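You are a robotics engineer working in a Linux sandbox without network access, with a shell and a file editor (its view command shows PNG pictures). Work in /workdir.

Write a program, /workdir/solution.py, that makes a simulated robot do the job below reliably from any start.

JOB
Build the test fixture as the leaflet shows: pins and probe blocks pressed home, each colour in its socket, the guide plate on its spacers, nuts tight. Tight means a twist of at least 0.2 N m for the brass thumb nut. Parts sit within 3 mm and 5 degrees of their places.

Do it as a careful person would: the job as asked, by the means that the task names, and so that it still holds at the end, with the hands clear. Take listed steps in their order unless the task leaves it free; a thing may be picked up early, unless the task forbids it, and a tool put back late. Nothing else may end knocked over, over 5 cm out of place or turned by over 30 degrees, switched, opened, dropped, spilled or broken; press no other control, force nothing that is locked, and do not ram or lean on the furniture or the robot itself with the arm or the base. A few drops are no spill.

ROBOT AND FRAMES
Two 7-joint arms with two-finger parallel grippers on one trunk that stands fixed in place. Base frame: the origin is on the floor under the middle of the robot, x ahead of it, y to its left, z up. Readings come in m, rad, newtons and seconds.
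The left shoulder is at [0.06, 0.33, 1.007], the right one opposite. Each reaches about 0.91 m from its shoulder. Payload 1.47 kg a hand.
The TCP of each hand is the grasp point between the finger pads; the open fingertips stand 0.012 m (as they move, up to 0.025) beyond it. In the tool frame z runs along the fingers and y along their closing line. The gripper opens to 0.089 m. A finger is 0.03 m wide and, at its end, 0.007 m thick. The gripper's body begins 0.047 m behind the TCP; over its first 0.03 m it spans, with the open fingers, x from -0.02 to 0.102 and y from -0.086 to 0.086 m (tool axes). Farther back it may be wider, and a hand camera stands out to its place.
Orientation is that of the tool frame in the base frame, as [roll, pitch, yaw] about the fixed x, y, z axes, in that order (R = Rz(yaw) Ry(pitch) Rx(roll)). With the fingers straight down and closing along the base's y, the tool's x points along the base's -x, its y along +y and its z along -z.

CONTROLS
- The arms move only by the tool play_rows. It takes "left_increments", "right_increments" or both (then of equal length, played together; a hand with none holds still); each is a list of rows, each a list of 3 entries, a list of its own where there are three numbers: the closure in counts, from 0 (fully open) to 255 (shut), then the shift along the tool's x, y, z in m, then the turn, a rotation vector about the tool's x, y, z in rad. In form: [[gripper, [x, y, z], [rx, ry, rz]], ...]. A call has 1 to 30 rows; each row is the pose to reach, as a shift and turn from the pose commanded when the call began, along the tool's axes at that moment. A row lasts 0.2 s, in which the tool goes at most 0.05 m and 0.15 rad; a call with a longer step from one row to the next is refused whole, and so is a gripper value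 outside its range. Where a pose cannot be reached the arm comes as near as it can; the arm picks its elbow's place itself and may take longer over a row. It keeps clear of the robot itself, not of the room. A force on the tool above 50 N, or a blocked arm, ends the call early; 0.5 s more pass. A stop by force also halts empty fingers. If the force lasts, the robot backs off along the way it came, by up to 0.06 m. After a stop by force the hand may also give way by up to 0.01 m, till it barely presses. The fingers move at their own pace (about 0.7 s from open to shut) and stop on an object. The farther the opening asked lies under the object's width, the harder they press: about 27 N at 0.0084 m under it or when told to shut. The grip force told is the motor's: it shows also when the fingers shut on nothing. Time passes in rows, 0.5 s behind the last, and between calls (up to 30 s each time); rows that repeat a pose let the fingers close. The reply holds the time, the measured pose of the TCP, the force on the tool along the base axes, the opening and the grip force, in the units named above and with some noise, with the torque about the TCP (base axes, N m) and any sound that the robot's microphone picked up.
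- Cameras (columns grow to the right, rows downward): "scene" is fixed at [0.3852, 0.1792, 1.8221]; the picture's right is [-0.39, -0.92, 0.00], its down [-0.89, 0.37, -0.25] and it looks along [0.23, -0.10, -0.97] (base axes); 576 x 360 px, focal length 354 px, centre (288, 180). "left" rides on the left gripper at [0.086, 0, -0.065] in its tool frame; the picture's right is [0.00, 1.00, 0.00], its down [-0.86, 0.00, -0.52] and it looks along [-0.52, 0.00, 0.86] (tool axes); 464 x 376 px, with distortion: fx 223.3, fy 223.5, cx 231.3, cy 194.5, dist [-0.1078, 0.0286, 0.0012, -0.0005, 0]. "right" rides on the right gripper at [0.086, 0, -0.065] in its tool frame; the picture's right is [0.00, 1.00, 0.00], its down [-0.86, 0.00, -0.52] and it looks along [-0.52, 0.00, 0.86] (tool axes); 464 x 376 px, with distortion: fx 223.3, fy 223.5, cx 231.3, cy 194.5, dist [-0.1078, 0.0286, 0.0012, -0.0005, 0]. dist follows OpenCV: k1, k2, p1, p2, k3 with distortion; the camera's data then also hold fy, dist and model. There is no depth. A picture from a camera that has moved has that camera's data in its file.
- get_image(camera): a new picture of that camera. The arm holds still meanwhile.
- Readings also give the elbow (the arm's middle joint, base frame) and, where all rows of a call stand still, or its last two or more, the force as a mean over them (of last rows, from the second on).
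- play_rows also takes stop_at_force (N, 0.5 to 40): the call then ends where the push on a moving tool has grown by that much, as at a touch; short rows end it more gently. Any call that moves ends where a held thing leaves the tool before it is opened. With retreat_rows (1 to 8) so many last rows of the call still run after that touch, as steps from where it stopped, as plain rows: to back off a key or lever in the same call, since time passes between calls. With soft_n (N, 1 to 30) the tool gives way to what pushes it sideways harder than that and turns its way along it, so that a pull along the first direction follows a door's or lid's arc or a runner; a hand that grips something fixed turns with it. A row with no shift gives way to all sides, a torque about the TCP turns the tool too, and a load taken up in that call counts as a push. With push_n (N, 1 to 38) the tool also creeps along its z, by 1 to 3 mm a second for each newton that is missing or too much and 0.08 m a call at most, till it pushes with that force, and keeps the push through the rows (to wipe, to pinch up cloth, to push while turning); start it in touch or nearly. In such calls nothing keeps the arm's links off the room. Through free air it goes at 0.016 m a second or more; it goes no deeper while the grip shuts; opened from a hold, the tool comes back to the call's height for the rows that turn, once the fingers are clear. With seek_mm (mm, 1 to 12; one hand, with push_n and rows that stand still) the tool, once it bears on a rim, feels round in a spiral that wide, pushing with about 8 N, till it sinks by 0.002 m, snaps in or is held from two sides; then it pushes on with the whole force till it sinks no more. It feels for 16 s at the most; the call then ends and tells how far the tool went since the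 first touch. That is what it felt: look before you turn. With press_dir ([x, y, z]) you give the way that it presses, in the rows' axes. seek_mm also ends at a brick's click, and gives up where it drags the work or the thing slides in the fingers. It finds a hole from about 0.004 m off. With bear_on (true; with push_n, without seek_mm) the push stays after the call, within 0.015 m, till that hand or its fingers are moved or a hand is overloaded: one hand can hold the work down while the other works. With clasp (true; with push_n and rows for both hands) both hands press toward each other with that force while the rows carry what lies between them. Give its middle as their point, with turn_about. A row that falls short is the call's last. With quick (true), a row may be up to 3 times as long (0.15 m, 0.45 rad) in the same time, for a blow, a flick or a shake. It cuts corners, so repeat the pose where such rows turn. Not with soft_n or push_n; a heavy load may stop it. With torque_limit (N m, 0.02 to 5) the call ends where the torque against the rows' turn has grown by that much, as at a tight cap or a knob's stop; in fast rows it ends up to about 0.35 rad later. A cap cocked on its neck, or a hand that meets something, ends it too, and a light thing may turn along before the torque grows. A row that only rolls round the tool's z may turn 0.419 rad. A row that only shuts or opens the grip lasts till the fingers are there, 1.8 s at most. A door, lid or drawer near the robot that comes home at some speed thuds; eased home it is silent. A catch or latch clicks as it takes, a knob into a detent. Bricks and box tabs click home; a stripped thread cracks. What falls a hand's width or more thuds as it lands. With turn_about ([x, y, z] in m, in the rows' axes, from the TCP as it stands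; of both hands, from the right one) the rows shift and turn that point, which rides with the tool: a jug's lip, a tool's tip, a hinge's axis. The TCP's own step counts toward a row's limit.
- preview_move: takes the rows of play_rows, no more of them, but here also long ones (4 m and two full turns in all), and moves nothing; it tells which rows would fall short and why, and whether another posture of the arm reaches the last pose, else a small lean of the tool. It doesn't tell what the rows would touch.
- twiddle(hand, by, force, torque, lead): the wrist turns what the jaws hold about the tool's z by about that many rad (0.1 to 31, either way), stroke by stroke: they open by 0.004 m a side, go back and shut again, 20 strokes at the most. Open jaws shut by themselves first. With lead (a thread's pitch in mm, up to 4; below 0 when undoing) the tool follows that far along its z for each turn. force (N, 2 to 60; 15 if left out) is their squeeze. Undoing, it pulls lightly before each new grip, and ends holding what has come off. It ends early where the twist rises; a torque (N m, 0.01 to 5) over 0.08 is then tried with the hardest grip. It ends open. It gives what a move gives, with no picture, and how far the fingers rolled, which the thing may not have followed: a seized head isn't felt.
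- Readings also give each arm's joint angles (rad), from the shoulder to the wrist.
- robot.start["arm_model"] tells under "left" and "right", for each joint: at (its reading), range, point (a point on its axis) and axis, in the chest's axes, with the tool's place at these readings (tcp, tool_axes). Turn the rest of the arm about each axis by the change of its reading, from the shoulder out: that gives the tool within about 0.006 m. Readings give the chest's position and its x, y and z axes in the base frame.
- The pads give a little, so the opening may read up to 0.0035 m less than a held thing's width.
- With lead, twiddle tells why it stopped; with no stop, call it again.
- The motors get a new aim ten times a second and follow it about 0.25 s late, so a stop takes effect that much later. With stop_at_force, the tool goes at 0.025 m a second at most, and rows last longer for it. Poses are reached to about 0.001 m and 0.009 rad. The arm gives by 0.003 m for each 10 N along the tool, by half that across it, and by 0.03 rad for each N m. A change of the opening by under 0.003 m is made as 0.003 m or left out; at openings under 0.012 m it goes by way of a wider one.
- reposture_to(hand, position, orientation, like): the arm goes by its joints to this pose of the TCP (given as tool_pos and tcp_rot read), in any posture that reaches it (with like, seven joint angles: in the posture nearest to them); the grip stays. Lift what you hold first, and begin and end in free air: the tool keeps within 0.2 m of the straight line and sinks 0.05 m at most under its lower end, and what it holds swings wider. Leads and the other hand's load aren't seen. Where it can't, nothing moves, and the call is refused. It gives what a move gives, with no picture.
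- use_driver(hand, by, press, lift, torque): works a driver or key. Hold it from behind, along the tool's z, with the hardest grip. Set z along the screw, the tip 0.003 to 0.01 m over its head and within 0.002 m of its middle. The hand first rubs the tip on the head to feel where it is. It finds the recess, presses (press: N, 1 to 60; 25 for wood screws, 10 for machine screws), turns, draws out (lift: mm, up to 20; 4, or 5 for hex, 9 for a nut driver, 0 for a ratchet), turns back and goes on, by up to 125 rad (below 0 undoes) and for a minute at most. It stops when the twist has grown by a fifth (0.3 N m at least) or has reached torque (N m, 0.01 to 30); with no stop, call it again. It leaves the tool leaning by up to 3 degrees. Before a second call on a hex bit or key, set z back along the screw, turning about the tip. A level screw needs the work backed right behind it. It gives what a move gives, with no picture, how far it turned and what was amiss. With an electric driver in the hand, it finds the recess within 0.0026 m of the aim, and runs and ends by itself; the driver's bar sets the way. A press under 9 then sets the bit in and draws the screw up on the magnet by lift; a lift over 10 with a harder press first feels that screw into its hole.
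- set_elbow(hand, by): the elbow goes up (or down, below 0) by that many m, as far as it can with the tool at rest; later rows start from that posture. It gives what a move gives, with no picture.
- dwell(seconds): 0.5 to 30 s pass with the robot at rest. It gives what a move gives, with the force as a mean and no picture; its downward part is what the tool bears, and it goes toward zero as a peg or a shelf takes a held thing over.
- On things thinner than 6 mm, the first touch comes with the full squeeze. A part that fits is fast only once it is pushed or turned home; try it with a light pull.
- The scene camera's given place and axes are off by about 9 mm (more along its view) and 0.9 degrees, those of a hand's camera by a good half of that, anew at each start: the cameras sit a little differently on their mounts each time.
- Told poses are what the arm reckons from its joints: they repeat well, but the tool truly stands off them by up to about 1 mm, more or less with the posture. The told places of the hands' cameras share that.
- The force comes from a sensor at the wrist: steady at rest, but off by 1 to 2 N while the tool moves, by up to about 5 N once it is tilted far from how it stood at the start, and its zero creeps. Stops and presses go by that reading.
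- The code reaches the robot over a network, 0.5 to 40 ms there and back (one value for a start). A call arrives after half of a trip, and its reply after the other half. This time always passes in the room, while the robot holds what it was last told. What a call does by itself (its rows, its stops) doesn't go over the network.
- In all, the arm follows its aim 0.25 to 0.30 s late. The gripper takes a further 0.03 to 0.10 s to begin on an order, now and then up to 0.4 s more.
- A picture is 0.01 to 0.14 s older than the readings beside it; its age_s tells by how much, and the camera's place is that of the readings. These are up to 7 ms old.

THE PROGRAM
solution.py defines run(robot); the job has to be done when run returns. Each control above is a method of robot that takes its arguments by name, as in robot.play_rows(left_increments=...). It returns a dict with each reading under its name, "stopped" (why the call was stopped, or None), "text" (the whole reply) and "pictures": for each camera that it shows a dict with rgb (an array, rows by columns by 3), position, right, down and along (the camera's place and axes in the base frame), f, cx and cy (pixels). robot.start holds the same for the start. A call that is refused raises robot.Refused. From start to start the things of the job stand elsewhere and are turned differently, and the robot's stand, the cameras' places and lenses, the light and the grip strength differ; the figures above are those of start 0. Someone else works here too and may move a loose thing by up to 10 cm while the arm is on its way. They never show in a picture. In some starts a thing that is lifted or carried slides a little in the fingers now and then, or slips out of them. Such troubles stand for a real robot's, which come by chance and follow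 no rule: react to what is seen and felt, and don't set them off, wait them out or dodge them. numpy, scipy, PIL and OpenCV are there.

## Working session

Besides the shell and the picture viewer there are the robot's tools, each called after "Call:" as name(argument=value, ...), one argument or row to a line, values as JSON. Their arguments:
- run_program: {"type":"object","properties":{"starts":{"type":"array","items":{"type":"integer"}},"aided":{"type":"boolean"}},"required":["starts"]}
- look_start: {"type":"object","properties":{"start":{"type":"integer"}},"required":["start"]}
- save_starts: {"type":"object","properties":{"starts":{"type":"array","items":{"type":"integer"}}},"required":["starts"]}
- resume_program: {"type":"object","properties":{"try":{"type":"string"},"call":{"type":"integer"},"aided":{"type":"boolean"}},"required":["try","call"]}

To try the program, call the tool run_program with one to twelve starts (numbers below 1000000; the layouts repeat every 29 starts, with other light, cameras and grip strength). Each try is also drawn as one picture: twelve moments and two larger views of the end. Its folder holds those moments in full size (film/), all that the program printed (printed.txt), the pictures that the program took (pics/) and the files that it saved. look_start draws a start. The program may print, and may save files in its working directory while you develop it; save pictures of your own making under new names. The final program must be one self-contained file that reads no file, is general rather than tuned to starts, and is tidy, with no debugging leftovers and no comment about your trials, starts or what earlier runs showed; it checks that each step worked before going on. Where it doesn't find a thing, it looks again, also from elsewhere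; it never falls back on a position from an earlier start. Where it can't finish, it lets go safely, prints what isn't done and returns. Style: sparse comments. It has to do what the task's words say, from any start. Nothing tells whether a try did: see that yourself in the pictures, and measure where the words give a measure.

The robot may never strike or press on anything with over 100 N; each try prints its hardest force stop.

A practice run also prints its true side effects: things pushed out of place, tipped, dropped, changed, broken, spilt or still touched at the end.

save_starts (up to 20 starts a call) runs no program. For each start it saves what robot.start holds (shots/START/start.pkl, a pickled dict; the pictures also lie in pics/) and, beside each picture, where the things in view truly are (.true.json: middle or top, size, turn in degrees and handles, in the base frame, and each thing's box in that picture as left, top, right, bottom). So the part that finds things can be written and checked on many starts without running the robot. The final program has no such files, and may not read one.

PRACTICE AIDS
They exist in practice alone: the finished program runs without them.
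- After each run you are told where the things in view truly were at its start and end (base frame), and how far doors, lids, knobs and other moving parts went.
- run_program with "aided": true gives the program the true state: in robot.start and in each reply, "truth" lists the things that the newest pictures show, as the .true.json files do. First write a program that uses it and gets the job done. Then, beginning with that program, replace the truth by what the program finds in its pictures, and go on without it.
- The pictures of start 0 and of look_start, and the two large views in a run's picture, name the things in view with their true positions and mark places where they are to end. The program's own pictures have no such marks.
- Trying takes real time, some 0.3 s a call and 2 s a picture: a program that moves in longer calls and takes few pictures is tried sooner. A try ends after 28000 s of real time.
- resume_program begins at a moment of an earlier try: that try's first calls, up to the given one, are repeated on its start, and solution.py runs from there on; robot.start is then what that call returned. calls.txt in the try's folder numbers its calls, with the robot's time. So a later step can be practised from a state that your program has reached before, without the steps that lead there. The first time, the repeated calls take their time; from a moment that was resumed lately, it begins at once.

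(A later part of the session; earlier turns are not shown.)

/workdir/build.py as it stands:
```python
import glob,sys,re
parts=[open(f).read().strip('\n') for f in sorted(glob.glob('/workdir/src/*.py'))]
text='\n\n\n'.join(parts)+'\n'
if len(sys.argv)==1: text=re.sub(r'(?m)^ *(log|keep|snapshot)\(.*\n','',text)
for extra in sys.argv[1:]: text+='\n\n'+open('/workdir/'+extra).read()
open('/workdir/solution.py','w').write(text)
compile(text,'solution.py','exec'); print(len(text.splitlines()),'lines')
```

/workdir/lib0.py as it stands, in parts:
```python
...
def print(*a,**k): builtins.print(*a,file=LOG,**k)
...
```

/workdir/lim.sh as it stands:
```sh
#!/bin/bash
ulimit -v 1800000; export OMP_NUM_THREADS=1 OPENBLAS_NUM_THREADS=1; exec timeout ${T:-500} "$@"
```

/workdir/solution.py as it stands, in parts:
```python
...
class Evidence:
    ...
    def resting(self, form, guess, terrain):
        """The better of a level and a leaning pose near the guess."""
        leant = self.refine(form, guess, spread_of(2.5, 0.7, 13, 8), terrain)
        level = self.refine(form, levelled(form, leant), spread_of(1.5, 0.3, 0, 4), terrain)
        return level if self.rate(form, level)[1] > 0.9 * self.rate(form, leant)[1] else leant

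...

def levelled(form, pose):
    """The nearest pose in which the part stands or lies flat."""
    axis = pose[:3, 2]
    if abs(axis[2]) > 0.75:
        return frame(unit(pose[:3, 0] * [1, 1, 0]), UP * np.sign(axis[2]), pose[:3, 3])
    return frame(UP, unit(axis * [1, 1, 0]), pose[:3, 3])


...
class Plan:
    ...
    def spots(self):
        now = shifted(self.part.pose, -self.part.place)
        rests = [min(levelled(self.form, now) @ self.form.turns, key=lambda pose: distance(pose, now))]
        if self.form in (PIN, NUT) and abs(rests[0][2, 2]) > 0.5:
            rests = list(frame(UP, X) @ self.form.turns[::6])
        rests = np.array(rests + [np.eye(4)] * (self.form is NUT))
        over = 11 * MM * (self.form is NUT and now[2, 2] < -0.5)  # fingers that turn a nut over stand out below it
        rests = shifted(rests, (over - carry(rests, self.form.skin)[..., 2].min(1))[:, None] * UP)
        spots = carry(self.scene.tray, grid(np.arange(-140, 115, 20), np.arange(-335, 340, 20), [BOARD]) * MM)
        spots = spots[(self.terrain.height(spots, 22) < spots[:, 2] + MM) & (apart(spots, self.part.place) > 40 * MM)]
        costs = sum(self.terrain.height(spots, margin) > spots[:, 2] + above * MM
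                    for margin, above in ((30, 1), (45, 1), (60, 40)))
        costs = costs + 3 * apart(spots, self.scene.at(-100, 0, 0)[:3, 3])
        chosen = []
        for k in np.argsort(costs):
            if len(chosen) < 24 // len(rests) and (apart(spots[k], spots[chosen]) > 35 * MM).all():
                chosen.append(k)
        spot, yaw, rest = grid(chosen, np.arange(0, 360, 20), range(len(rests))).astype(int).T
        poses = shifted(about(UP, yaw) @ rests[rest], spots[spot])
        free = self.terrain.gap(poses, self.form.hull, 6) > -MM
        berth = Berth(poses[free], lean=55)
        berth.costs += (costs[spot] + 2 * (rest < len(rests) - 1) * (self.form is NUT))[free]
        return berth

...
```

```bash
cd /workdir && sed -n 1128,1425p runs/044_start167/log.txt | grep -v "spot\|pic \|truth" | grep -n ">> \|left the\|in hand\|seen\|lowered\|confirm\|revised" | sed 's/ q=\[[^]]*\]//' | cut -c1-210; echo; for d in runs/04[234]_start*; do echo "$d END-grips $(grep -c '>> plan.*END' $d/log.txt) left $(grep -c 'left the tool' $d/log.txt)"; done | grep -v "grips 0 left 0"
```

```text
1:   seen [('nut', [-195.0, -12.0, -41.0], 0.51)]
2:>> plan nut [-195.  -12.  -41.] rG2.6[a80 x-6 d2]
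12:   confirm nut [-1.1  0.3  0.2] [-0.  -0.2 -0.7] 0.66
17:  #750 t=1192 r play 2 p=[0.3891, -0.1188, 0.8081] op=0.0165 F=[0.5, -0.7, 0.8] stopped in row 2 (right hand): the held thing left the tool; the commanded pose is now the measured one 
23:   seen [('nut', [-200.0, -8.0, -42.0], 0.42), ('nut', [-199.0, 98.0, -42.0], 0.57)]
29:   seen [('nut', [-199.0, 98.0, -41.0], 0.62)]
30:>> plan nut [-199.   98.  -41.] rG2.9[a90 x-2 d9]
33:   confirm nut [-0.6  0.1  0.5] [0.1 0.4 0.3] 0.74
41:   in hand [ 0.  -0.  -0.5] [-0.1 -0.6  0. ] 0.82
46:   lowered 0.7 [-0.2 -0.3]
51:   confirm nut [ 0.1 -0.1  0.3] [ 2.  -0.4  0. ] 0.72
52:>> stance right [0.   3.49 8.73]
91:   seen [('nut', [-107.0, 325.0, -38.0], 0.67)]
92:>> plan nut [-107.  325.  -38.] rG0.0[a0 x-0 d5]
95:   confirm nut [-0.2 -0.2  0.8] [-1.3 -0.4 -0. ] 0.62
105:   in hand [ 0.2 -0.3  0. ] [-0.7  0.1 -0. ] 0.69
110:   lowered -0.1 [ 0.  -0.1]
115:   confirm nut [-0.4  0.3  0.5] [-1.3 -0.7 -0. ] 0.68
116:>> stance right [0.   3.14 8.29]
154:   seen [('nut', [-128.0, 385.0, -46.0], 0.73)]
155:>> plan nut [-128.  385.  -46.] rG0.1[a10 x-4 d3]
160:   confirm nut [-0.1  0.1  0.4] [-2.3  0.3 -0. ] 0.71
166:  #876 t=1538 r play 15 p=[0.4923, 0.0967, 0.8803] op=0.0171 F=[-0.8, 0.3, 0.1] stopped in row 7 (right hand): the held thing left the tool; the commanded pose is now the measured one 
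172:   seen [('nut', [-140.0, 258.0, -38.0], 0.51)]
179:   seen [('nut', [-140.0, 258.0, -38.0], 0.52)]
180:>> plan nut [-140.  258.  -38.] lR9.5[a140 x10 d4]
185:   confirm nut [ 0.3 -0.6  0.5] [-0.5  0.1 -0. ] 0.64
191:  #899 t=1588 l play 21 p=[0.4498, 0.0273, 0.8276] op=0.0168 F=[0.0, 0.3, 0.1] stopped in row 7 (left hand): the held thing left the tool; the commanded pose is now the measured one 
197:   seen [('nut', [-148.0, 198.0, -37.0], 0.48), ('yellow block', [-161.0, 34.0, -36.0], 0.27), ('spacer', [-212.0, 128.0, -42.0], 0.41)]
205:   seen [('nut', [-147.0, 199.0, -38.0], 0.59)]
206:>> plan nut [-147.  199.  -38.] lR9.7[a140 x10 d4]
209:   confirm nut [0.3 0.6 0.2] [ 0.2  0.1 -0. ] 0.64
217:   in hand [0.2 0.1 0.9] [ 0.4 -0.7 -0.1] 0.43
220:   lowered -0.4 [0.3 0. ]
224:   confirm nut [ 1.  -0.3  0.7] [-0.4  1.   1. ] 0.46
225:>> plan nut [-140. -115.  -33.] lG2.8[a-80 x6 d2]
229:   confirm nut [-0.2  0.3  0.2] [-0.8  2.1  1.3] 0.56

runs/042_start122 END-grips 2 left 0
runs/042_start136 END-grips 1 left 1
runs/043_start126 END-grips 0 left 3
runs/043_start128 END-grips 0 left 1
runs/043_start130 END-grips 1 left 1
runs/043_start132 END-grips 1 left 0
runs/043_start135 END-grips 1 left 0
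runs/043_start138 END-grips 0 left 16
runs/043_start140 END-grips 1 left 3
runs/043_start141 END-grips 0 left 1
runs/043_start142 END-grips 1 left 2
runs/043_start144 END-grips 1 left 1
runs/044_start150 END-grips 0 left 1
runs/044_start167 END-grips 0 left 3
```

```bash
cd /workdir && grep -n "levelled(" src/*.py | cut -c1-140 && sed -i 's/def levelled(form, pose)/def levelled(pose)/; s/levelled(form, leant)/levelled(leant)/; s/levelled(self.form, now)/levelled(now)/' src/*.py && grep -n "levelled(" src/*.py | cut -c1-140 && python3 build.py && cp solution.py final_045.py && cp -r src src_bak_045 && ./lim.sh python3 q1.py 3 2>&1 | tail -5
```

```text
src/f_parts.py:123:        level = self.refine(form, levelled(form, leant), spread_of(1.5, 0.3, 0, 4), terrain)
src/f_parts.py:144:def levelled(form, pose):
src/i_plan.py:123:        rests = [min(levelled(self.form, now) @ self.form.turns, key=lambda pose: distance(pose, now))]
src/f_parts.py:123:        level = self.refine(form, levelled(leant), spread_of(1.5, 0.3, 0, 4), terrain)
src/f_parts.py:144:def levelled(pose):
src/i_plan.py:123:        rests = [min(levelled(now) @ self.form.turns, key=lambda pose: distance(pose, now))]
2025 lines
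3 [ 0.59 -0.07] moves 28 cpu 70 mem 202
   pin [-206, -146]->(20, 70): lG8.0
```

Call:
run_program(
  starts=[200,201,202,203,204,205,206,207,208,209,210,211],
)

```text
start 200: the program ran to its end; ended at 1943 s after 1074 calls; force stops 0; side effects: none; picture: runs/045_start200/film.png
truly, at the start (base frame, m): green guide plate middle [0.7, 0.236, 0.784], turned -90.0 degrees; white spacer middle [0.587, 0.372, 0.766], turned -173.0 degrees; white spacer middle [0.564, 0.33, 0.774], turned 10.0 degrees; white spacer middle [0.446, 0.079, 0.766], turned 158.0 degrees; white spacer middle [0.447, 0.216, 0.766], turned -5.0 degrees; blue probe block middle [0.785, 0.097, 0.767], turned -6.0 degrees; red probe block middle [0.5, -0.078, 0.767], turned 169.0 degrees; blue probe block middle [0.735, -0.399, 0.761], turned -81.0 degrees; yellow probe block middle [0.579, -0.41, 0.759], turned -98.0 degrees; blue probe block middle [0.477, -0.335, 0.767], turned -123.0 degrees; red probe block middle [0.759, -0.03, 0.767], turned -38.0 degrees; red probe block middle [0.755, -0.131, 0.767], turned -26.0 degrees; yellow probe block middle [0.455, -0.125, 0.764], turned -157.0 degrees; yellow probe block middle [0.507, -0.143, 0.767], turned 66.0 degrees; tooling pin middle [0.447, -0.194, 0.757], turned 167.0 degrees; tooling pin middle [0.698, -0.252, 0.765], turned 169.0 degrees
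truly, at the end (base frame, m): green guide plate middle [0.645, -0.02, 0.85], turned -90.0 degrees; white spacer middle [0.588, -0.112, 0.82], turned 172.0 degrees; white spacer middle [0.588, 0.072, 0.82], turned 11.0 degrees; white spacer middle [0.701, 0.073, 0.82], turned 166.0 degrees; blue probe block middle [0.685, 0.022, 0.824], turned -89.0 degrees; red probe block middle [0.604, 0.022, 0.825], turned -90.0 degrees; blue probe block middle [0.645, -0.02, 0.824], turned -88.0 degrees; yellow probe block middle [0.605, -0.02, 0.824], turned -180.0 degrees; blue probe block middle [0.685, -0.062, 0.824], turned 1.0 degrees; red probe block middle [0.684, -0.02, 0.825], turned -89.0 degrees; red probe block middle [0.645, -0.062, 0.824], turned -88.0 degrees; yellow probe block middle [0.604, -0.062, 0.825], turned 1.0 degrees; yellow probe block middle [0.644, 0.022, 0.825], turned -89.0 degrees; tooling pin middle [0.665, 0.05, 0.828], turned 100.0 degrees; tooling pin middle [0.625, -0.09, 0.828], turned -69.0 degrees; brass thumb nut middle [0.588, 0.072, 0.85], turned -120.0 degrees
The fixture is built.

start 201: the program ran to its end; ended at 2145 s after 1134 calls; force stops 0; side effects: none; picture: runs/045_start201/film.png
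truly, at the start (base frame, m): green guide plate middle [0.75, 0.136, 0.784], turned -90.0 degrees; white spacer middle [0.578, -0.021, 0.774], turned 27.0 degrees; white spacer middle [0.58, 0.067, 0.774], turned 106.0 degrees; white spacer middle [0.526, -0.172, 0.774], turned 76.0 degrees; white spacer middle [0.523, 0.097, 0.774], turned -170.0 degrees; blue probe block middle [0.494, -0.391, 0.759], turned 166.0 degrees; red probe block middle [0.82, -0.124, 0.767], turned 20.0 degrees; blue probe block middle [0.77, -0.477, 0.767], turned -101.0 degrees; yellow probe block middle [0.506, -0.336, 0.761], turned -157.0 degrees; blue probe block middle [0.719, -0.495, 0.765], turned -90.0 degrees; red probe block middle [0.539, -0.494, 0.766], turned -90.0 degrees; red probe block middle [0.857, -0.437, 0.759], turned 126.0 degrees; yellow probe block middle [0.579, -0.087, 0.767], turned -104.0 degrees; yellow probe block middle [0.558, -0.352, 0.767], turned 67.0 degrees; tooling pin middle [0.678, -0.473, 0.765], turned 43.0 degrees; tooling pin middle [0.631, -0.289, 0.765], turned -8.0 degrees
truly, at the end (base frame, m): green guide plate middle [0.695, -0.12, 0.85], turned -90.0 degrees; white spacer middle [0.638, -0.027, 0.82], turned 28.0 degrees; white spacer middle [0.639, -0.212, 0.82], turned 106.0 degrees; white spacer middle [0.753, -0.212, 0.82], turned 45.0 degrees; blue probe block middle [0.734, -0.162, 0.825], turned -90.0 degrees; red probe block middle [0.655, -0.078, 0.825], turned -180.0 degrees; yellow probe block middle [0.655, -0.12, 0.825], turned -89.0 degrees; brass thumb nut middle [0.638, -0.212, 0.85], turned 108.0 degrees; brass thumb nut middle [0.752, -0.028, 0.85], turned -172.0 degrees; brass thumb nut middle [0.638,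 -0.028, 0.85], turned -1.0 degrees; brass thumb nut middle [0.752, -0.212, 0.85], turned -86.0 degrees
The fixture is built.

start 202: the program ran to its end; ended at 2029 s after 1107 calls; force stops 0; side effects: none; picture: runs/045_start202/film.png
truly, at the start (base frame, m): green guide plate middle [0.7, 0.086, 0.784], turned -90.0 degrees; white spacer middle [0.444, 0.021, 0.766], turned 177.0 degrees; white spacer middle [0.522, 0.079, 0.774], turned -2.0 degrees; white spacer middle [0.525, -0.205, 0.774], turned 99.0 degrees; white spacer middle [0.5, 0.012, 0.774], turned 86.0 degrees; blue probe block middle [0.72, -0.325, 0.767], turned -144.0 degrees; red probe block middle [0.55, -0.5, 0.767], turned 43.0 degrees; blue probe block middle [0.767, -0.269, 0.767], turned 23.0 degrees; yellow probe block middle [0.509, -0.159, 0.767], turned 82.0 degrees; blue probe block middle [0.505, -0.425, 0.767], turned -47.0 degrees; red probe block middle [0.493, -0.516, 0.767], turned 95.0 degrees; red probe block middle [0.546, -0.429, 0.767], turned 16.0 degrees; yellow probe block middle [0.47, -0.321, 0.767], turned -159.0 degrees; yellow probe block middle [0.454, -0.37, 0.761], turned -120.0 degrees; tooling pin middle [0.775, -0.518, 0.765], turned -95.0 degrees; tooling pin middle [0.675, -0.392, 0.765], turned 115.0 degrees
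truly, at the end (base frame, m): green guide plate middle [0.642, -0.168, 0.85], turned -87.0 degrees; white spacer middle [0.588, -0.262, 0.82], turned -178.0 degrees; white spacer middle [0.695, -0.075, 0.82], turned 16.0 degrees; white spacer middle [0.581, -0.079, 0.82], turned 89.0 degrees; blue probe block middle [0.683, -0.209, 0.824], turned -89.0 degrees; red probe block middle [0.6, -0.128, 0.824], turned -86.0 degrees; blue probe block middle [0.641, -0.168, 0.825], turned -87.0 degrees; red probe block middle [0.643, -0.21, 0.824], turned -87.0 degrees; yellow probe block middle [0.608, -0.239, 0.814], turned 94.0 degrees; yellow probe block middle [0.602, -0.17, 0.824], turned -89.0 degrees; brass thumb nut middle [0.588, -0.262, 0.85], turned -36.0 degrees; brass thumb nut middle [0.702, -0.258, 0.85], turned -119.0 degrees; brass thumb nut middle [0.581, -0.079, 0.85], turned -98.0 degrees; brass thumb nut middle [0.695, -0.074, 0.85], turned -161.0 degrees
The fixture is built.

start 203: the program ran to its end; ended at 2285 s after 1149 calls; force stops 0; side effects: none; picture: runs/045_start203/film.png
truly, at the start (base frame, m): green guide plate middle [0.75, 0.286, 0.784], turned -90.0 degrees; white spacer middle [0.655, 0.219, 0.774], turned -85.0 degrees; white spacer middle [0.629, 0.18, 0.774], turned -101.0 degrees; white spacer middle [0.499, 0.257, 0.766], turned 84.0 degrees; white spacer middle [0.627, 0.421, 0.766], turned -10.0 degrees; blue probe block middle [0.504, -0.057, 0.761], turned 130.0 degrees; red probe block middle [0.819, 0.095, 0.767], turned 129.0 degrees; blue probe block middle [0.634, -0.229, 0.767], turned -102.0 degrees; yellow probe block middle [0.808, -0.292, 0.767], turned 15.0 degrees;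 blue probe block middle [0.546, -0.251, 0.767], turned -20.0 degrees; red probe block middle [0.75, -0.327, 0.767], turned -80.0 degrees; red probe block middle [0.57, -0.354, 0.762], turned -75.0 degrees; yellow probe block middle [0.541, 0.019, 0.767], turned -54.0 degrees; yellow probe block middle [0.696, -0.116, 0.767], turned -29.0 degrees; tooling pin middle [0.686, -0.144, 0.765], turned 68.0 degrees; tooling pin middle [0.621, -0.189, 0.765], turned 13.0 degrees
truly, at the end (base frame, m): green guide plate middle [0.695, 0.029, 0.85], turned -90.0 degrees; white spacer middle [0.639, 0.121, 0.82], turned -100.0 degrees; white spacer middle [0.753, 0.122, 0.82], turned -14.0 degrees; blue probe block middle [0.695, 0.03, 0.825], turned -91.0 degrees; blue probe block middle [0.735, 0.072, 0.824], turned -89.0 degrees; yellow probe block middle [0.655, -0.012, 0.824], turned 0.0 degrees; red probe block middle [0.695, -0.012, 0.824], turned -92.0 degrees; yellow probe block middle [0.655, 0.03, 0.824], turned -91.0 degrees; yellow probe block middle [0.695, 0.072, 0.825], turned -90.0 degrees; tooling pin middle [0.715, 0.1, 0.828], turned 142.0 degrees; tooling pin middle [0.675, -0.04, 0.828], turned 129.0 degrees; brass thumb nut middle [0.752, 0.122, 0.85], turned 161.0 degrees; brass thumb nut middle [0.638, 0.122, 0.85], turned -118.0 degrees; brass thumb nut middle [0.752, -0.062, 0.85], turned 41.0 degrees; brass thumb nut middle [0.638, -0.062, 0.85], turned 165.0 degrees
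The fixture is built.

start 204: the program ran to its end; ended at 1949 s after 1074 calls; force stops 0; side effects: none; picture: runs/045_start204/film.png
truly, at the start (base frame, m): green guide plate middle [0.7, 0.136, 0.784], turned -90.0 degrees; white spacer middle [0.548, 0.264, 0.766], turned 0.0 degrees; white spacer middle [0.523, 0.11, 0.774], turned 144.0 degrees; white spacer middle [0.52, -0.225, 0.774], turned 43.0 degrees; white spacer middle [0.538, -0.036, 0.774], turned 18.0 degrees; blue probe block middle [0.447, -0.412, 0.76], turned 160.0 degrees; red probe block middle [0.673, -0.48, 0.767], turned 91.0 degrees; blue probe block middle [0.669, -0.266, 0.767], turned -38.0 degrees; yellow probe block middle [0.577, -0.387, 0.767], turned 28.0 degrees; blue probe block middle [0.671, -0.332, 0.767], turned -179.0 degrees; red probe block middle [0.446, -0.274, 0.759], turned 147.0 degrees; red probe block middle [0.576, -0.503, 0.759], turned 10.0 degrees; yellow probe block middle [0.576, -0.428, 0.767], turned 151.0 degrees; yellow probe block middle [0.469, -0.159, 0.767], turned 179.0 degrees; tooling pin middle [0.745, -0.469, 0.765], turned 165.0 degrees; tooling pin middle [0.756, -0.243, 0.765], turned 142.0 degrees
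truly, at the end (base frame, m): green guide plate middle [0.645, -0.12, 0.85], turned -90.0 degrees; white spacer middle [0.702, -0.029, 0.82], turned -1.0 degrees; white spacer middle [0.588, -0.028, 0.82], turned 19.0 degrees; blue probe block middle [0.645, -0.12, 0.824], turned 89.0 degrees; red probe block middle [0.605, -0.078, 0.825], turned -88.0 degrees; blue probe block middle [0.685, -0.078, 0.824], turned -180.0 degrees; yellow probe block middle [0.605, -0.12, 0.824], turned -91.0 degrees; blue probe block middle [0.685, -0.162, 0.825], turned -92.0 degrees; red probe block middle [0.685, -0.12, 0.824], turned -1.0 degrees; red probe block middle [0.645, -0.162, 0.824], turned -90.0 degrees; yellow probe block middle [0.605, -0.162, 0.824], turned 0.0 degrees; yellow probe block middle [0.644, -0.078, 0.825], turned -89.0 degrees; brass thumb nut middle [0.588, -0.212, 0.85], turned -50.0 degrees; brass thumb nut middle [0.702, -0.028, 0.85], turned 109.0 degrees; brass thumb nut middle [0.702, -0.212, 0.85], turned -152.0 degrees; brass thumb nut middle [0.588, -0.028, 0.85], turned -43.0 degrees
The fixture is built.

start 205: the program ran to its end; ended at 1901 s after 983 calls; force stops 0; side effects: none; picture: runs/045_start205/film.png
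truly, at the start (base frame, m): green guide plate middle [0.75, 0.286, 0.784], turned -90.0 degrees; white spacer middle [0.645, 0.394, 0.774], turned -109.0 degrees; white spacer middle [0.588, 0.06, 0.774], turned 89.0 degrees; white spacer middle [0.587, 0.142, 0.774], turned -132.0 degrees; white spacer middle [0.565, 0.332, 0.774], turned 100.0 degrees; blue probe block middle [0.64, -0.265, 0.767], turned 42.0 degrees; red probe block middle [0.631, -0.158, 0.767], turned -14.0 degrees; blue probe block middle [0.554, -0.312, 0.767], turned 30.0 degrees; yellow probe block middle [0.579, -0.151, 0.767], turned -70.0 degrees; blue probe block middle [0.647, -0.325, 0.767], turned -56.0 degrees; red probe block middle [0.84, -0.141, 0.766], turned 5.0 degrees; red probe block middle [0.665, -0.183, 0.767], turned -164.0 degrees; yellow probe block middle [0.575, -0.072, 0.767], turned -11.0 degrees; yellow probe block middle [0.579, -0.22, 0.767], turned -175.0 degrees; tooling pin middle [0.816, -0.22, 0.765], turned -39.0 degrees; tooling pin middle [0.534, -0.028, 0.765], turned -1.0 degrees
truly, at the end (base frame, m): green guide plate middle [0.696, 0.029, 0.85], turned -90.0 degrees; white spacer middle [0.638, 0.121, 0.82], turned -117.0 degrees; white spacer middle [0.752, 0.121, 0.82], turned 101.0 degrees; blue probe block middle [0.734, 0.072, 0.825], turned -90.0 degrees; blue probe block middle [0.695, 0.029, 0.825], turned -90.0 degrees; yellow probe block middle [0.694, 0.071, 0.825], turned -90.0 degrees; red probe block middle [0.695, -0.013, 0.825], turned -90.0 degrees; yellow probe block middle [0.655, 0.03, 0.824], turned -90.0 degrees; yellow probe block middle [0.655, -0.012, 0.825], turned 0.0 degrees; tooling pin middle [0.675, -0.04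, 0.828], turned -81.0 degrees; tooling pin middle [0.715, 0.1, 0.828], turned 103.0 degrees; brass thumb nut middle [0.752, 0.122, 0.85], turned -30.0 degrees; brass thumb nut middle [0.752, -0.062, 0.85], turned -49.0 degrees; brass thumb nut middle [0.638, -0.062, 0.85], turned 105.0 degrees; brass thumb nut middle [0.638, 0.122, 0.85], turned 39.0 degrees
The fixture is built.

start 206: the program ran to its end; ended at 1924 s after 1044 calls; force stops 0; side effects: none; picture: runs/045_start206/film.png
truly, at the start (base frame, m): green guide plate middle [0.65, 0.186, 0.784], turned -90.0 degrees; white spacer middle [0.421, 0.296, 0.774], turned -85.0 degrees; white spacer middle [0.719, 0.044, 0.774], turned -126.0 degrees; white spacer middle [0.446, 0.257, 0.774], turned -14.0 degrees; white spacer middle [0.444, 0.099, 0.774], turned 179.0 degrees; blue probe block middle [0.479, -0.053, 0.767], turned -2.0 degrees; red probe block middle [0.49, -0.246, 0.767], turned 110.0 degrees; blue probe block middle [0.73, -0.208, 0.767], turned -102.0 degrees; yellow probe block middle [0.553, 0.077, 0.767], turned 77.0 degrees; blue probe block middle [0.397, -0.189, 0.762], turned 176.0 degrees; red probe block middle [0.501, -0.417, 0.767], turned 111.0 degrees; red probe block middle [0.694, -0.238, 0.767], turned -14.0 degrees; yellow probe block middle [0.724, -0.295, 0.767], turned 130.0 degrees; yellow probe block middle [0.756, -0.402, 0.759], turned -40.0 degrees; tooling pin middle [0.389, -0.223, 0.757], turned -6.0 degrees; tooling pin middle [0.555, -0.439, 0.765], turned 79.0 degrees
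truly, at the end (base frame, m): green guide plate middle [0.596, -0.07, 0.85], turned -90.0 degrees; blue probe block middle [0.635, -0.112, 0.824], turned -91.0 degrees; red probe block middle [0.635, -0.07, 0.825], turned -90.0 degrees; yellow probe block middle [0.555, -0.112, 0.824], turned -1.0 degrees; tooling pin middle [0.575, -0.14, 0.828], turned 159.0 degrees; brass thumb nut middle [0.538, 0.022, 0.85], turned -10.0 degrees; brass thumb nut middle [0.652, 0.022, 0.85], turned -47.0 degrees; brass thumb nut middle [0.538, -0.162, 0.85], turned -110.0 degrees; brass thumb nut middle [0.652, -0.162, 0.85], turned -21.0 degrees
The fixture is built.

start 207: the program ran to its end; ended at 1829 s after 993 calls; force stops 0; side effects: none; picture: runs/045_start207/film.png
truly, at the start (base frame, m): green guide plate middle [0.6, 0.186, 0.784], turned -90.0 degrees; white spacer middle [0.43, 0.186, 0.774], turned -78.0 degrees; white spacer middle [0.46, 0.321, 0.766], turned -111.0 degrees; white spacer middle [0.657, -0.027, 0.774], turned -34.0 degrees; white spacer middle [0.423, 0.271, 0.774], turned -126.0 degrees; blue probe block middle [0.373, -0.138, 0.767], turned 133.0 degrees; red probe block middle [0.631, -0.422, 0.767], turned 142.0 degrees; blue probe block middle [0.549, -0.433, 0.767], turned -140.0 degrees; yellow probe block middle [0.671, -0.236, 0.767], turned -36.0 degrees; blue probe block middle [0.589, -0.423, 0.767], turned 37.0 degrees; red probe block middle [0.422, -0.272, 0.767], turned 60.0 degrees; red probe block middle [0.61, -0.265, 0.767], turned 95.0 degrees; yellow probe block middle [0.401, -0.212, 0.767], turned -135.0 degrees; yellow probe block middle [0.667, -0.277, 0.767], turned 60.0 degrees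; tooling pin middle [0.486, -0.304, 0.765], turned 159.0 degrees; tooling pin middle [0.552, -0.226, 0.765], turned 66.0 degrees
truly, at the end (base frame, m): green guide plate middle [0.545, -0.07, 0.85], turned -90.0 degrees; white spacer middle [0.602, 0.022, 0.82], turned -106.0 degrees; white spacer middle [0.603, -0.162, 0.82], turned -31.0 degrees; blue probe block middle [0.585, -0.028, 0.824], turned 179.0 degrees; red probe block middle [0.585, -0.07, 0.824], turned 89.0 degrees; blue probe block middle [0.545, -0.07, 0.824], turned 91.0 degrees; blue probe block middle [0.585, -0.112, 0.824], turned -91.0 degrees; red probe block middle [0.505, -0.028, 0.825], turned -180.0 degrees; yellow probe block middle [0.545, -0.028, 0.825], turned -90.0 degrees; tooling pin middle [0.525, -0.14, 0.828], turned -68.0 degrees; tooling pin middle [0.565, 0.0, 0.828], turned -168.0 degrees; brass thumb nut middle [0.488, 0.022, 0.85], turned 95.0 degrees; brass thumb nut middle [0.602, 0.022, 0.85], turned 19.0 degrees; brass thumb nut middle [0.488, -0.162, 0.85], turned -12.0 degrees; brass thumb nut middle [0.602, -0.162, 0.85], turned -128.0 degrees
The fixture is built.

start 208: the program ran to its end; ended at 1862 s after 993 calls; force stops 0; side effects: none; picture: runs/045_start208/film.png
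truly, at the start (base frame, m): green guide plate middle [0.6, 0.086, 0.784], turned -90.0 degrees; white spacer middle [0.459, 0.211, 0.766], turned 150.0 degrees; white spacer middle [0.461, 0.064, 0.774], turned 178.0 degrees; white spacer middle [0.374, 0.079, 0.774], turned -61.0 degrees; white spacer middle [0.353, 0.212, 0.766], turned 145.0 degrees; blue probe block middle [0.689, -0.381, 0.767], turned 0.0 degrees; red probe block middle [0.426, -0.211, 0.767], turned 122.0 degrees; blue probe block middle [0.585, -0.455, 0.767], turned -4.0 degrees; yellow probe block middle [0.659, -0.117, 0.767], turned 122.0 degrees; blue probe block middle [0.405, -0.357, 0.767], turned -1.0 degrees; red probe block middle [0.524, -0.528, 0.767], turned -152.0 degrees; red probe block middle [0.664, -0.333, 0.767], turned 105.0 degrees; yellow probe block middle [0.651, -0.223, 0.767], turned -28.0 degrees; yellow probe block middle [0.404, -0.462, 0.767], turned 103.0 degrees; tooling pin middle [0.447, -0.306, 0.765], turned 134.0 degrees; tooling pin middle [0.486, -0.351, 0.765], turned 119.0 degrees
truly, at the end (base frame, m): green guide plate middle [0.544, -0.17, 0.85], turned -90.0 degrees; white spacer middle [0.488, -0.263, 0.82], turned 150.0 degrees; blue probe block middle [0.544, -0.17, 0.824], turned 89.0 degrees; red probe block middle [0.585, -0.17, 0.824], turned -90.0 degrees; blue probe block middle [0.584, -0.212, 0.825], turned -88.0 degrees; yellow probe block middle [0.544, -0.128, 0.824], turned -90.0 degrees; blue probe block middle [0.584, -0.128, 0.825], turned 0.0 degrees; red probe block middle [0.504, -0.128, 0.825], turned -89.0 degrees; red probe block middle [0.545, -0.212, 0.824], turned -90.0 degrees; yellow probe block middle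 [0.504, -0.17, 0.824], turned -91.0 degrees; yellow probe block middle [0.504, -0.212, 0.824], turned -90.0 degrees; brass thumb nut middle [0.602, -0.262, 0.85], turned 129.0 degrees; brass thumb nut middle [0.488, -0.262, 0.85], turned -40.0 degrees; brass thumb nut middle [0.487, -0.078, 0.85], turned -155.0 degrees; brass thumb nut middle [0.601, -0.078, 0.85], turned -144.0 degrees
The fixture is built.

start 209: the program ran to its end; ended at 2062 s after 1095 calls; force stops 0; side effects: none; picture: runs/045_start209/film.png
truly, at the start (base frame, m): green guide plate middle [0.7, 0.186, 0.784], turned -90.0 degrees; white spacer middle [0.499, -0.055, 0.774], turned 48.0 degrees; white spacer middle [0.537, 0.187, 0.774], turned 94.0 degrees; white spacer middle [0.444, 0.031, 0.766], turned 139.0 degrees; white spacer middle [0.549, -0.209, 0.774], turned -109.0 degrees; blue probe block middle [0.765, -0.163, 0.767], turned -49.0 degrees; red probe block middle [0.48, -0.103, 0.767], turned -114.0 degrees; blue probe block middle [0.64, -0.463, 0.759], turned -104.0 degrees; yellow probe block middle [0.697, -0.41, 0.767], turned -46.0 degrees; blue probe block middle [0.577, -0.34, 0.767], turned -77.0 degrees; red probe block middle [0.773, -0.429, 0.767], turned -89.0 degrees; red probe block middle [0.45, -0.376, 0.762], turned 149.0 degrees; yellow probe block middle [0.801, -0.093, 0.759], turned 5.0 degrees; yellow probe block middle [0.713, -0.369, 0.767], turned -111.0 degrees; tooling pin middle [0.638, -0.315, 0.765], turned -180.0 degrees; tooling pin middle [0.748, -0.068, 0.765], turned 107.0 degrees
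truly, at the end (base frame, m): green guide plate middle [0.645, -0.07, 0.85], turned -90.0 degrees; white spacer middle [0.703, -0.161, 0.82], turned 49.0 degrees; white spacer middle [0.702, 0.023, 0.82], turned 93.0 degrees; white spacer middle [0.587, 0.023, 0.82], turned 147.0 degrees; white spacer middle [0.589, -0.161, 0.82], turned -110.0 degrees; blue probe block middle [0.685, -0.027, 0.824], turned -2.0 degrees; blue probe block middle [0.645, -0.069, 0.824], turned -1.0 degrees; yellow probe block middle [0.605, -0.111, 0.824], turned 0.0 degrees; red probe block middle [0.645, -0.111, 0.825], turned -91.0 degrees; yellow probe block middle [0.644, -0.027, 0.825], turned -1.0 degrees; yellow probe block middle [0.605, -0.069, 0.825], turned -89.0 degrees; tooling pin middle [0.625, -0.139, 0.828], turned -82.0 degrees; tooling pin middle [0.665, 0.001, 0.828], turned 78.0 degrees; brass thumb nut middle [0.702, 0.023, 0.85], turned 58.0 degrees; brass thumb nut middle [0.588, 0.023, 0.85], turned -133.0 degrees; brass thumb nut middle [0.588, -0.161, 0.85], turned 168.0 degrees
The fixture is built.

start 210: the program ran to its end; ended at 718 s after 455 calls; force stops 0; side effects: none; picture: runs/045_start210/film.png
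truly, at the start (base frame, m): green guide plate middle [0.75, 0.186, 0.784], turned -90.0 degrees; white spacer middle [0.601, 0.243, 0.774], turned 27.0 degrees; white spacer middle [0.593, 0.2, 0.774], turned 8.0 degrees; white spacer middle [0.584, -0.083, 0.774], turned -166.0 degrees; white spacer middle [0.526, 0.081, 0.774], turned -61.0 degrees; blue probe block middle [0.815, -0.337, 0.767], turned 51.0 degrees; red probe block middle [0.731, -0.458, 0.759], turned 48.0 degrees; blue probe block middle [0.621, -0.266, 0.767], turned -165.0 degrees; yellow probe block middle [0.494, -0.026, 0.759], turned 174.0 degrees; blue probe block middle [0.636, -0.412, 0.767], turned -64.0 degrees; red probe block middle [0.819, -0.295, 0.767], turned 58.0 degrees; red probe block middle [0.776, -0.41, 0.767], turned -18.0 degrees; yellow probe block middle [0.57, -0.365, 0.767], turned 82.0 degrees; yellow probe block middle [0.612, -0.211, 0.767], turned -118.0 degrees; tooling pin middle [0.825, -0.084, 0.765], turned -173.0 degrees; tooling pin middle [0.81, -0.395, 0.765], turned 101.0 degrees
truly, at the end (base frame, m): green guide plate middle [0.75, 0.186, 0.784], turned -90.0 degrees; white spacer middle [0.601, 0.243, 0.774], turned 27.0 degrees; white spacer middle [0.593, 0.2, 0.774], turned 8.0 degrees; white spacer middle [0.584, -0.083, 0.774], turned -166.0 degrees; white spacer middle [0.526, 0.081, 0.774], turned -61.0 degrees; blue probe block middle [0.815, -0.337, 0.767], turned 51.0 degrees; red probe block middle [0.731, -0.458, 0.759], turned 48.0 degrees; blue probe block middle [0.621, -0.266, 0.767], turned -165.0 degrees; yellow probe block middle [0.494, -0.026, 0.759], turned 174.0 degrees; blue probe block middle [0.636, -0.412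, 0.767], turned -63.0 degrees; red probe block middle [0.819, -0.295, 0.767], turned 60.0 degrees; red probe block middle [0.776, -0.41, 0.767], turned -17.0 degrees; yellow probe block middle [0.57, -0.365, 0.767], turned 81.0 degrees; yellow probe block middle [0.612, -0.211, 0.767], turned -118.0 degrees; tooling pin middle [0.813, -0.148, 0.765], turned -166.0 degrees; tooling pin middle [0.715, -0.001, 0.828], turned 88.0 degrees
Stopped: a pin could not be fitted. Not done: pin, blue block, blue block, blue block, red block, red block, red block, yellow block, yellow block, yellow block, spacer, spacer, spacer, spacer, plate, nut, nut, nut, nut.

start 211: the program ran to its end; ended at 1809 s after 958 calls; force stops 0; side effects: none; picture: runs/045_start211/film.png
truly, at the start (base frame, m): green guide plate middle [0.6, 0.136, 0.784], turned -90.0 degrees; white spacer middle [0.428, 0.146, 0.774], turned -54.0 degrees; white spacer middle [0.372, 0.265, 0.766], turned -35.0 degrees; white spacer middle [0.462, 0.268, 0.766], turned -173.0 degrees; white spacer middle [0.402, -0.07, 0.774], turned 77.0 degrees; blue probe block middle [0.665, -0.462, 0.767], turned -144.0 degrees; red probe block middle [0.597, -0.279, 0.767], turned -68.0 degrees; blue probe block middle [0.406, -0.45, 0.767], turned 68.0 degrees; yellow probe block middle [0.396, -0.392, 0.767], turned 38.0 degrees; blue probe block middle [0.453, -0.289, 0.767], turned 162.0 degrees; red probe block middle [0.482, -0.455, 0.767], turned -91.0 degrees; red probe block middle [0.354, -0.408, 0.761], turned -173.0 degrees; yellow probe block middle [0.495, -0.273, 0.767], turned -72.0 degrees; yellow probe block middle [0.419, -0.152, 0.767], turned 176.0 degrees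; tooling pin middle [0.478, -0.336, 0.765], turned 130.0 degrees; tooling pin middle [0.473, -0.494, 0.765], turned 17.0 degrees
truly, at the end (base frame, m): green guide plate middle [0.545, -0.12, 0.85], turned -90.0 degrees; white spacer middle [0.489, -0.028, 0.82], turned -54.0 degrees; white spacer middle [0.603, -0.028, 0.82], turned -35.0 degrees; white spacer middle [0.489, -0.212, 0.82], turned -178.0 degrees; red probe block middle [0.545, -0.162, 0.825], turned -89.0 degrees; blue probe block middle [0.545, -0.12, 0.825], turned -89.0 degrees; yellow probe block middle [0.505, -0.12, 0.825], turned -89.0 degrees; blue probe block middle [0.585, -0.078, 0.824], turned 0.0 degrees; red probe block middle [0.505, -0.078, 0.825], turned -89.0 degrees; yellow probe block middle [0.545, -0.078, 0.825], turned 1.0 degrees; yellow probe block middle [0.505, -0.162, 0.824], turned -89.0 degrees; tooling pin middle [0.565, -0.05, 0.828], turned 103.0 degrees; tooling pin middle [0.525, -0.19, 0.828], turned 93.0 degrees; brass thumb nut middle [0.602, -0.028, 0.85], turned -148.0 degrees; brass thumb nut middle [0.488, -0.212, 0.85], turned -115.0 degrees; brass thumb nut middle [0.488, -0.028, 0.85], turned -87.0 degrees
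The fixture is built.
```

```bash
cd /workdir
ls runs/045_start210 | head; ls runs/045_start210/pics | wc -l; sed -n '1,3p;150,175p' runs/045_start210/calls.txt | cut -c1-260
```

```text
calls.txt
film
film.png
pics
printed.txt
solution.py
224
1 4.5 s play_rows
2 11.2 s play_rows
3 12.0 s play_rows
150 263.4 s play_rows
151 264.1 s play_rows
152 264.1 s get_image
153 270.6 s play_rows
154 271.3 s play_rows
155 271.3 s get_image
156 272.4 s play_rows
157 274.3 s play_rows
158 276.4 s play_rows
159 277.6 s play_rows
160 279.9 s play_rows
161 280.7 s play_rows
162 281.5 s play_rows
163 281.5 s get_image
164 284.0 s play_rows
165 284.8 s play_rows
166 284.8 s get_image
167 290.3 s play_rows
168 291.0 s play_rows
169 292.0 s play_rows
170 292.8 s play_rows
171 292.8 s get_image
172 293.9 s play_rows
173 295.7 s play_rows
174 297.2 s play_rows
175 298.4 s play_rows
```

View /workdir/runs/045_start210/film.png

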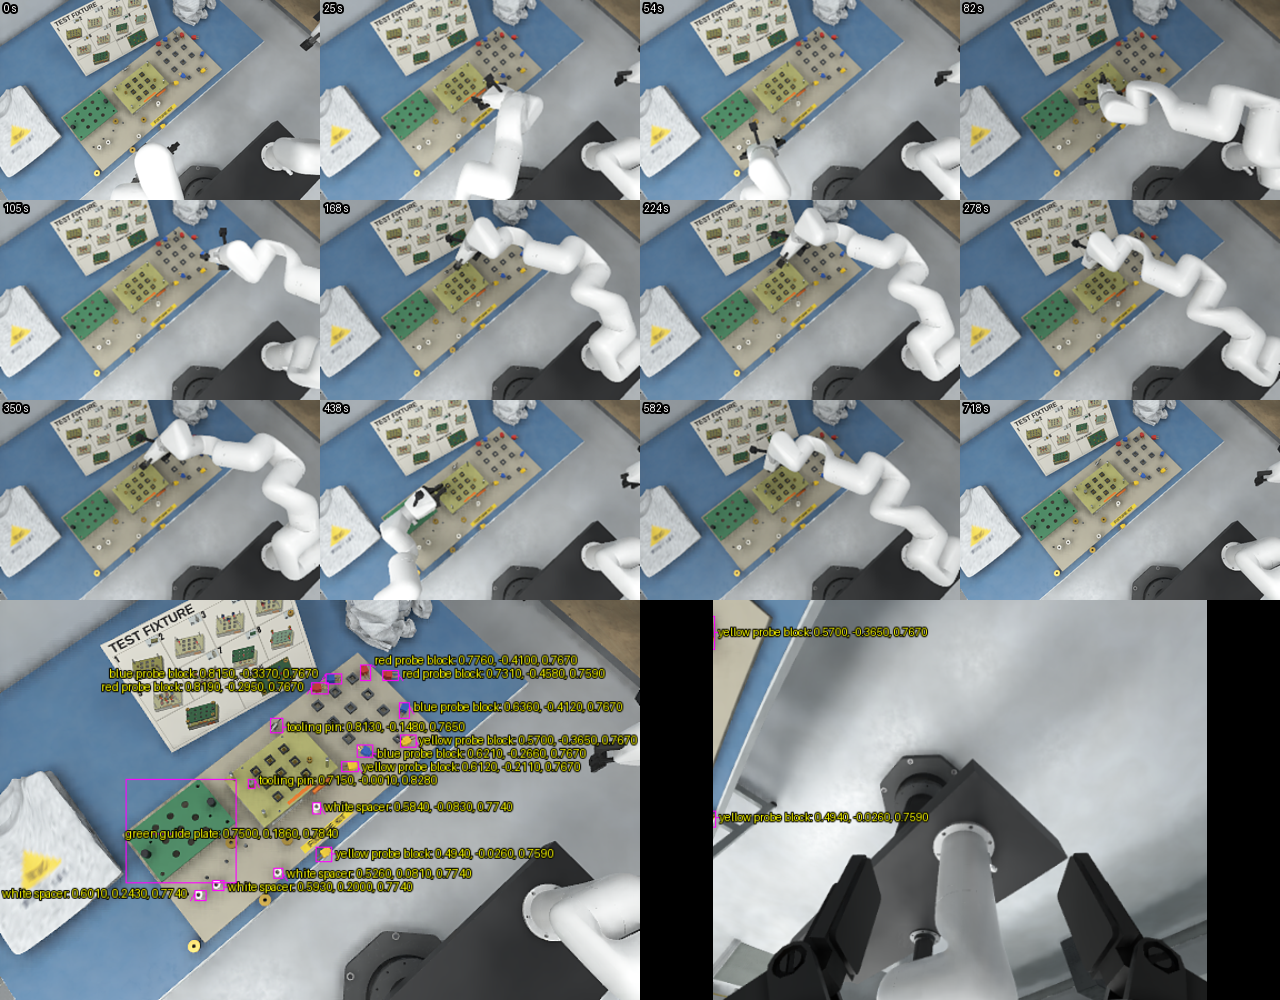

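View /workdir/runs/045_start202/film.png

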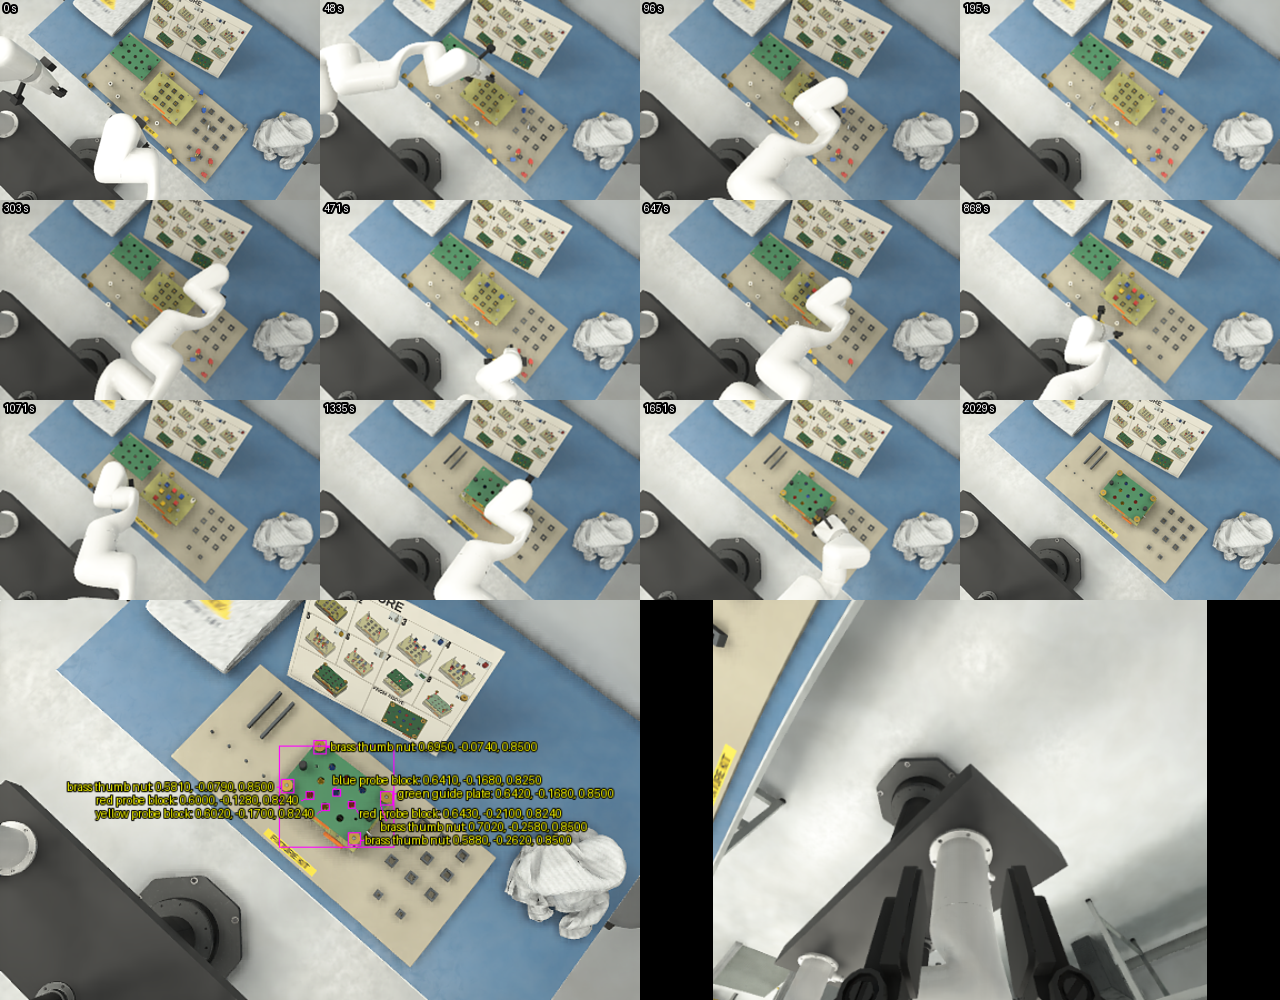

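```bash
cd /workdir && ls runs/045_start202/pics | head -8; ls runs/045_start202/pics/*.png | wc -l; cat runs/045_start202/pics/$(ls runs/045_start202/pics | grep json | sed -n 60p); echo; cat > pv.py <<'EOF'
import sys,glob,cv2,json,numpy as np
run,t0,t1,sc,cols=sys.argv[1],float(sys.argv[2]),float(sys.argv[3]),float(sys.argv[4]),int(sys.argv[5])
calls=[l.split() for l in open(f'runs/{run}/calls.txt')]
pics=[(int(c[0]),float(c[1])) for c in calls if c[3]=='get_image']
fs=sorted((f for f in glob.glob(f'runs/{run}/pics/*.png') if not f.split('/')[-1].startswith('000')),key=lambda f:int(f.split('/')[-1].split('_')[0]))
print(len(fs),len(pics)); fs=fs[len(fs)-len(pics):]
ims=[]
for f,(n,t) in zip(fs,pics):
    if t0<=t<=t1:
        im=cv2.resize(cv2.imread(f),(int(464*sc),int(376*sc)),interpolation=cv2.INTER_AREA); cv2.putText(im,f'#{n} {t:.0f}s {f.split("_")[-1][0]}',(2,14),0,.5,(0,0,255),2); ims.append(im)
while len(ims)%cols: ims.append(ims[0]*0)
cv2.imwrite('v/a.png',np.vstack([np.hstack(ims[i:i+cols]) for i in range(0,len(ims),cols)])); print(len(ims))
EOF
python3 pv.py 045_start202 690 960 0.55 6
```

```text
000_left.json
000_left.png
000_right.json
000_right.png
000_scene.json
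000_scene.png
007_scene.json
007_scene.png
199
{"position": [0.8386, -0.2392, 0.9116], "right": [0.3892, -0.9212, -0.0007], "down": [-0.8569, -0.3624, 0.3668], "along": [-0.3382, -0.1421, -0.9303], "f": 223.3, "cx": 231.3, "cy": 194.5, "fy": 223.5, "dist": [-0.1078, 0.0286, 0.0012, -0.0005, 0], "model": "radial", "age_s": 0.086}
196 196
30
```

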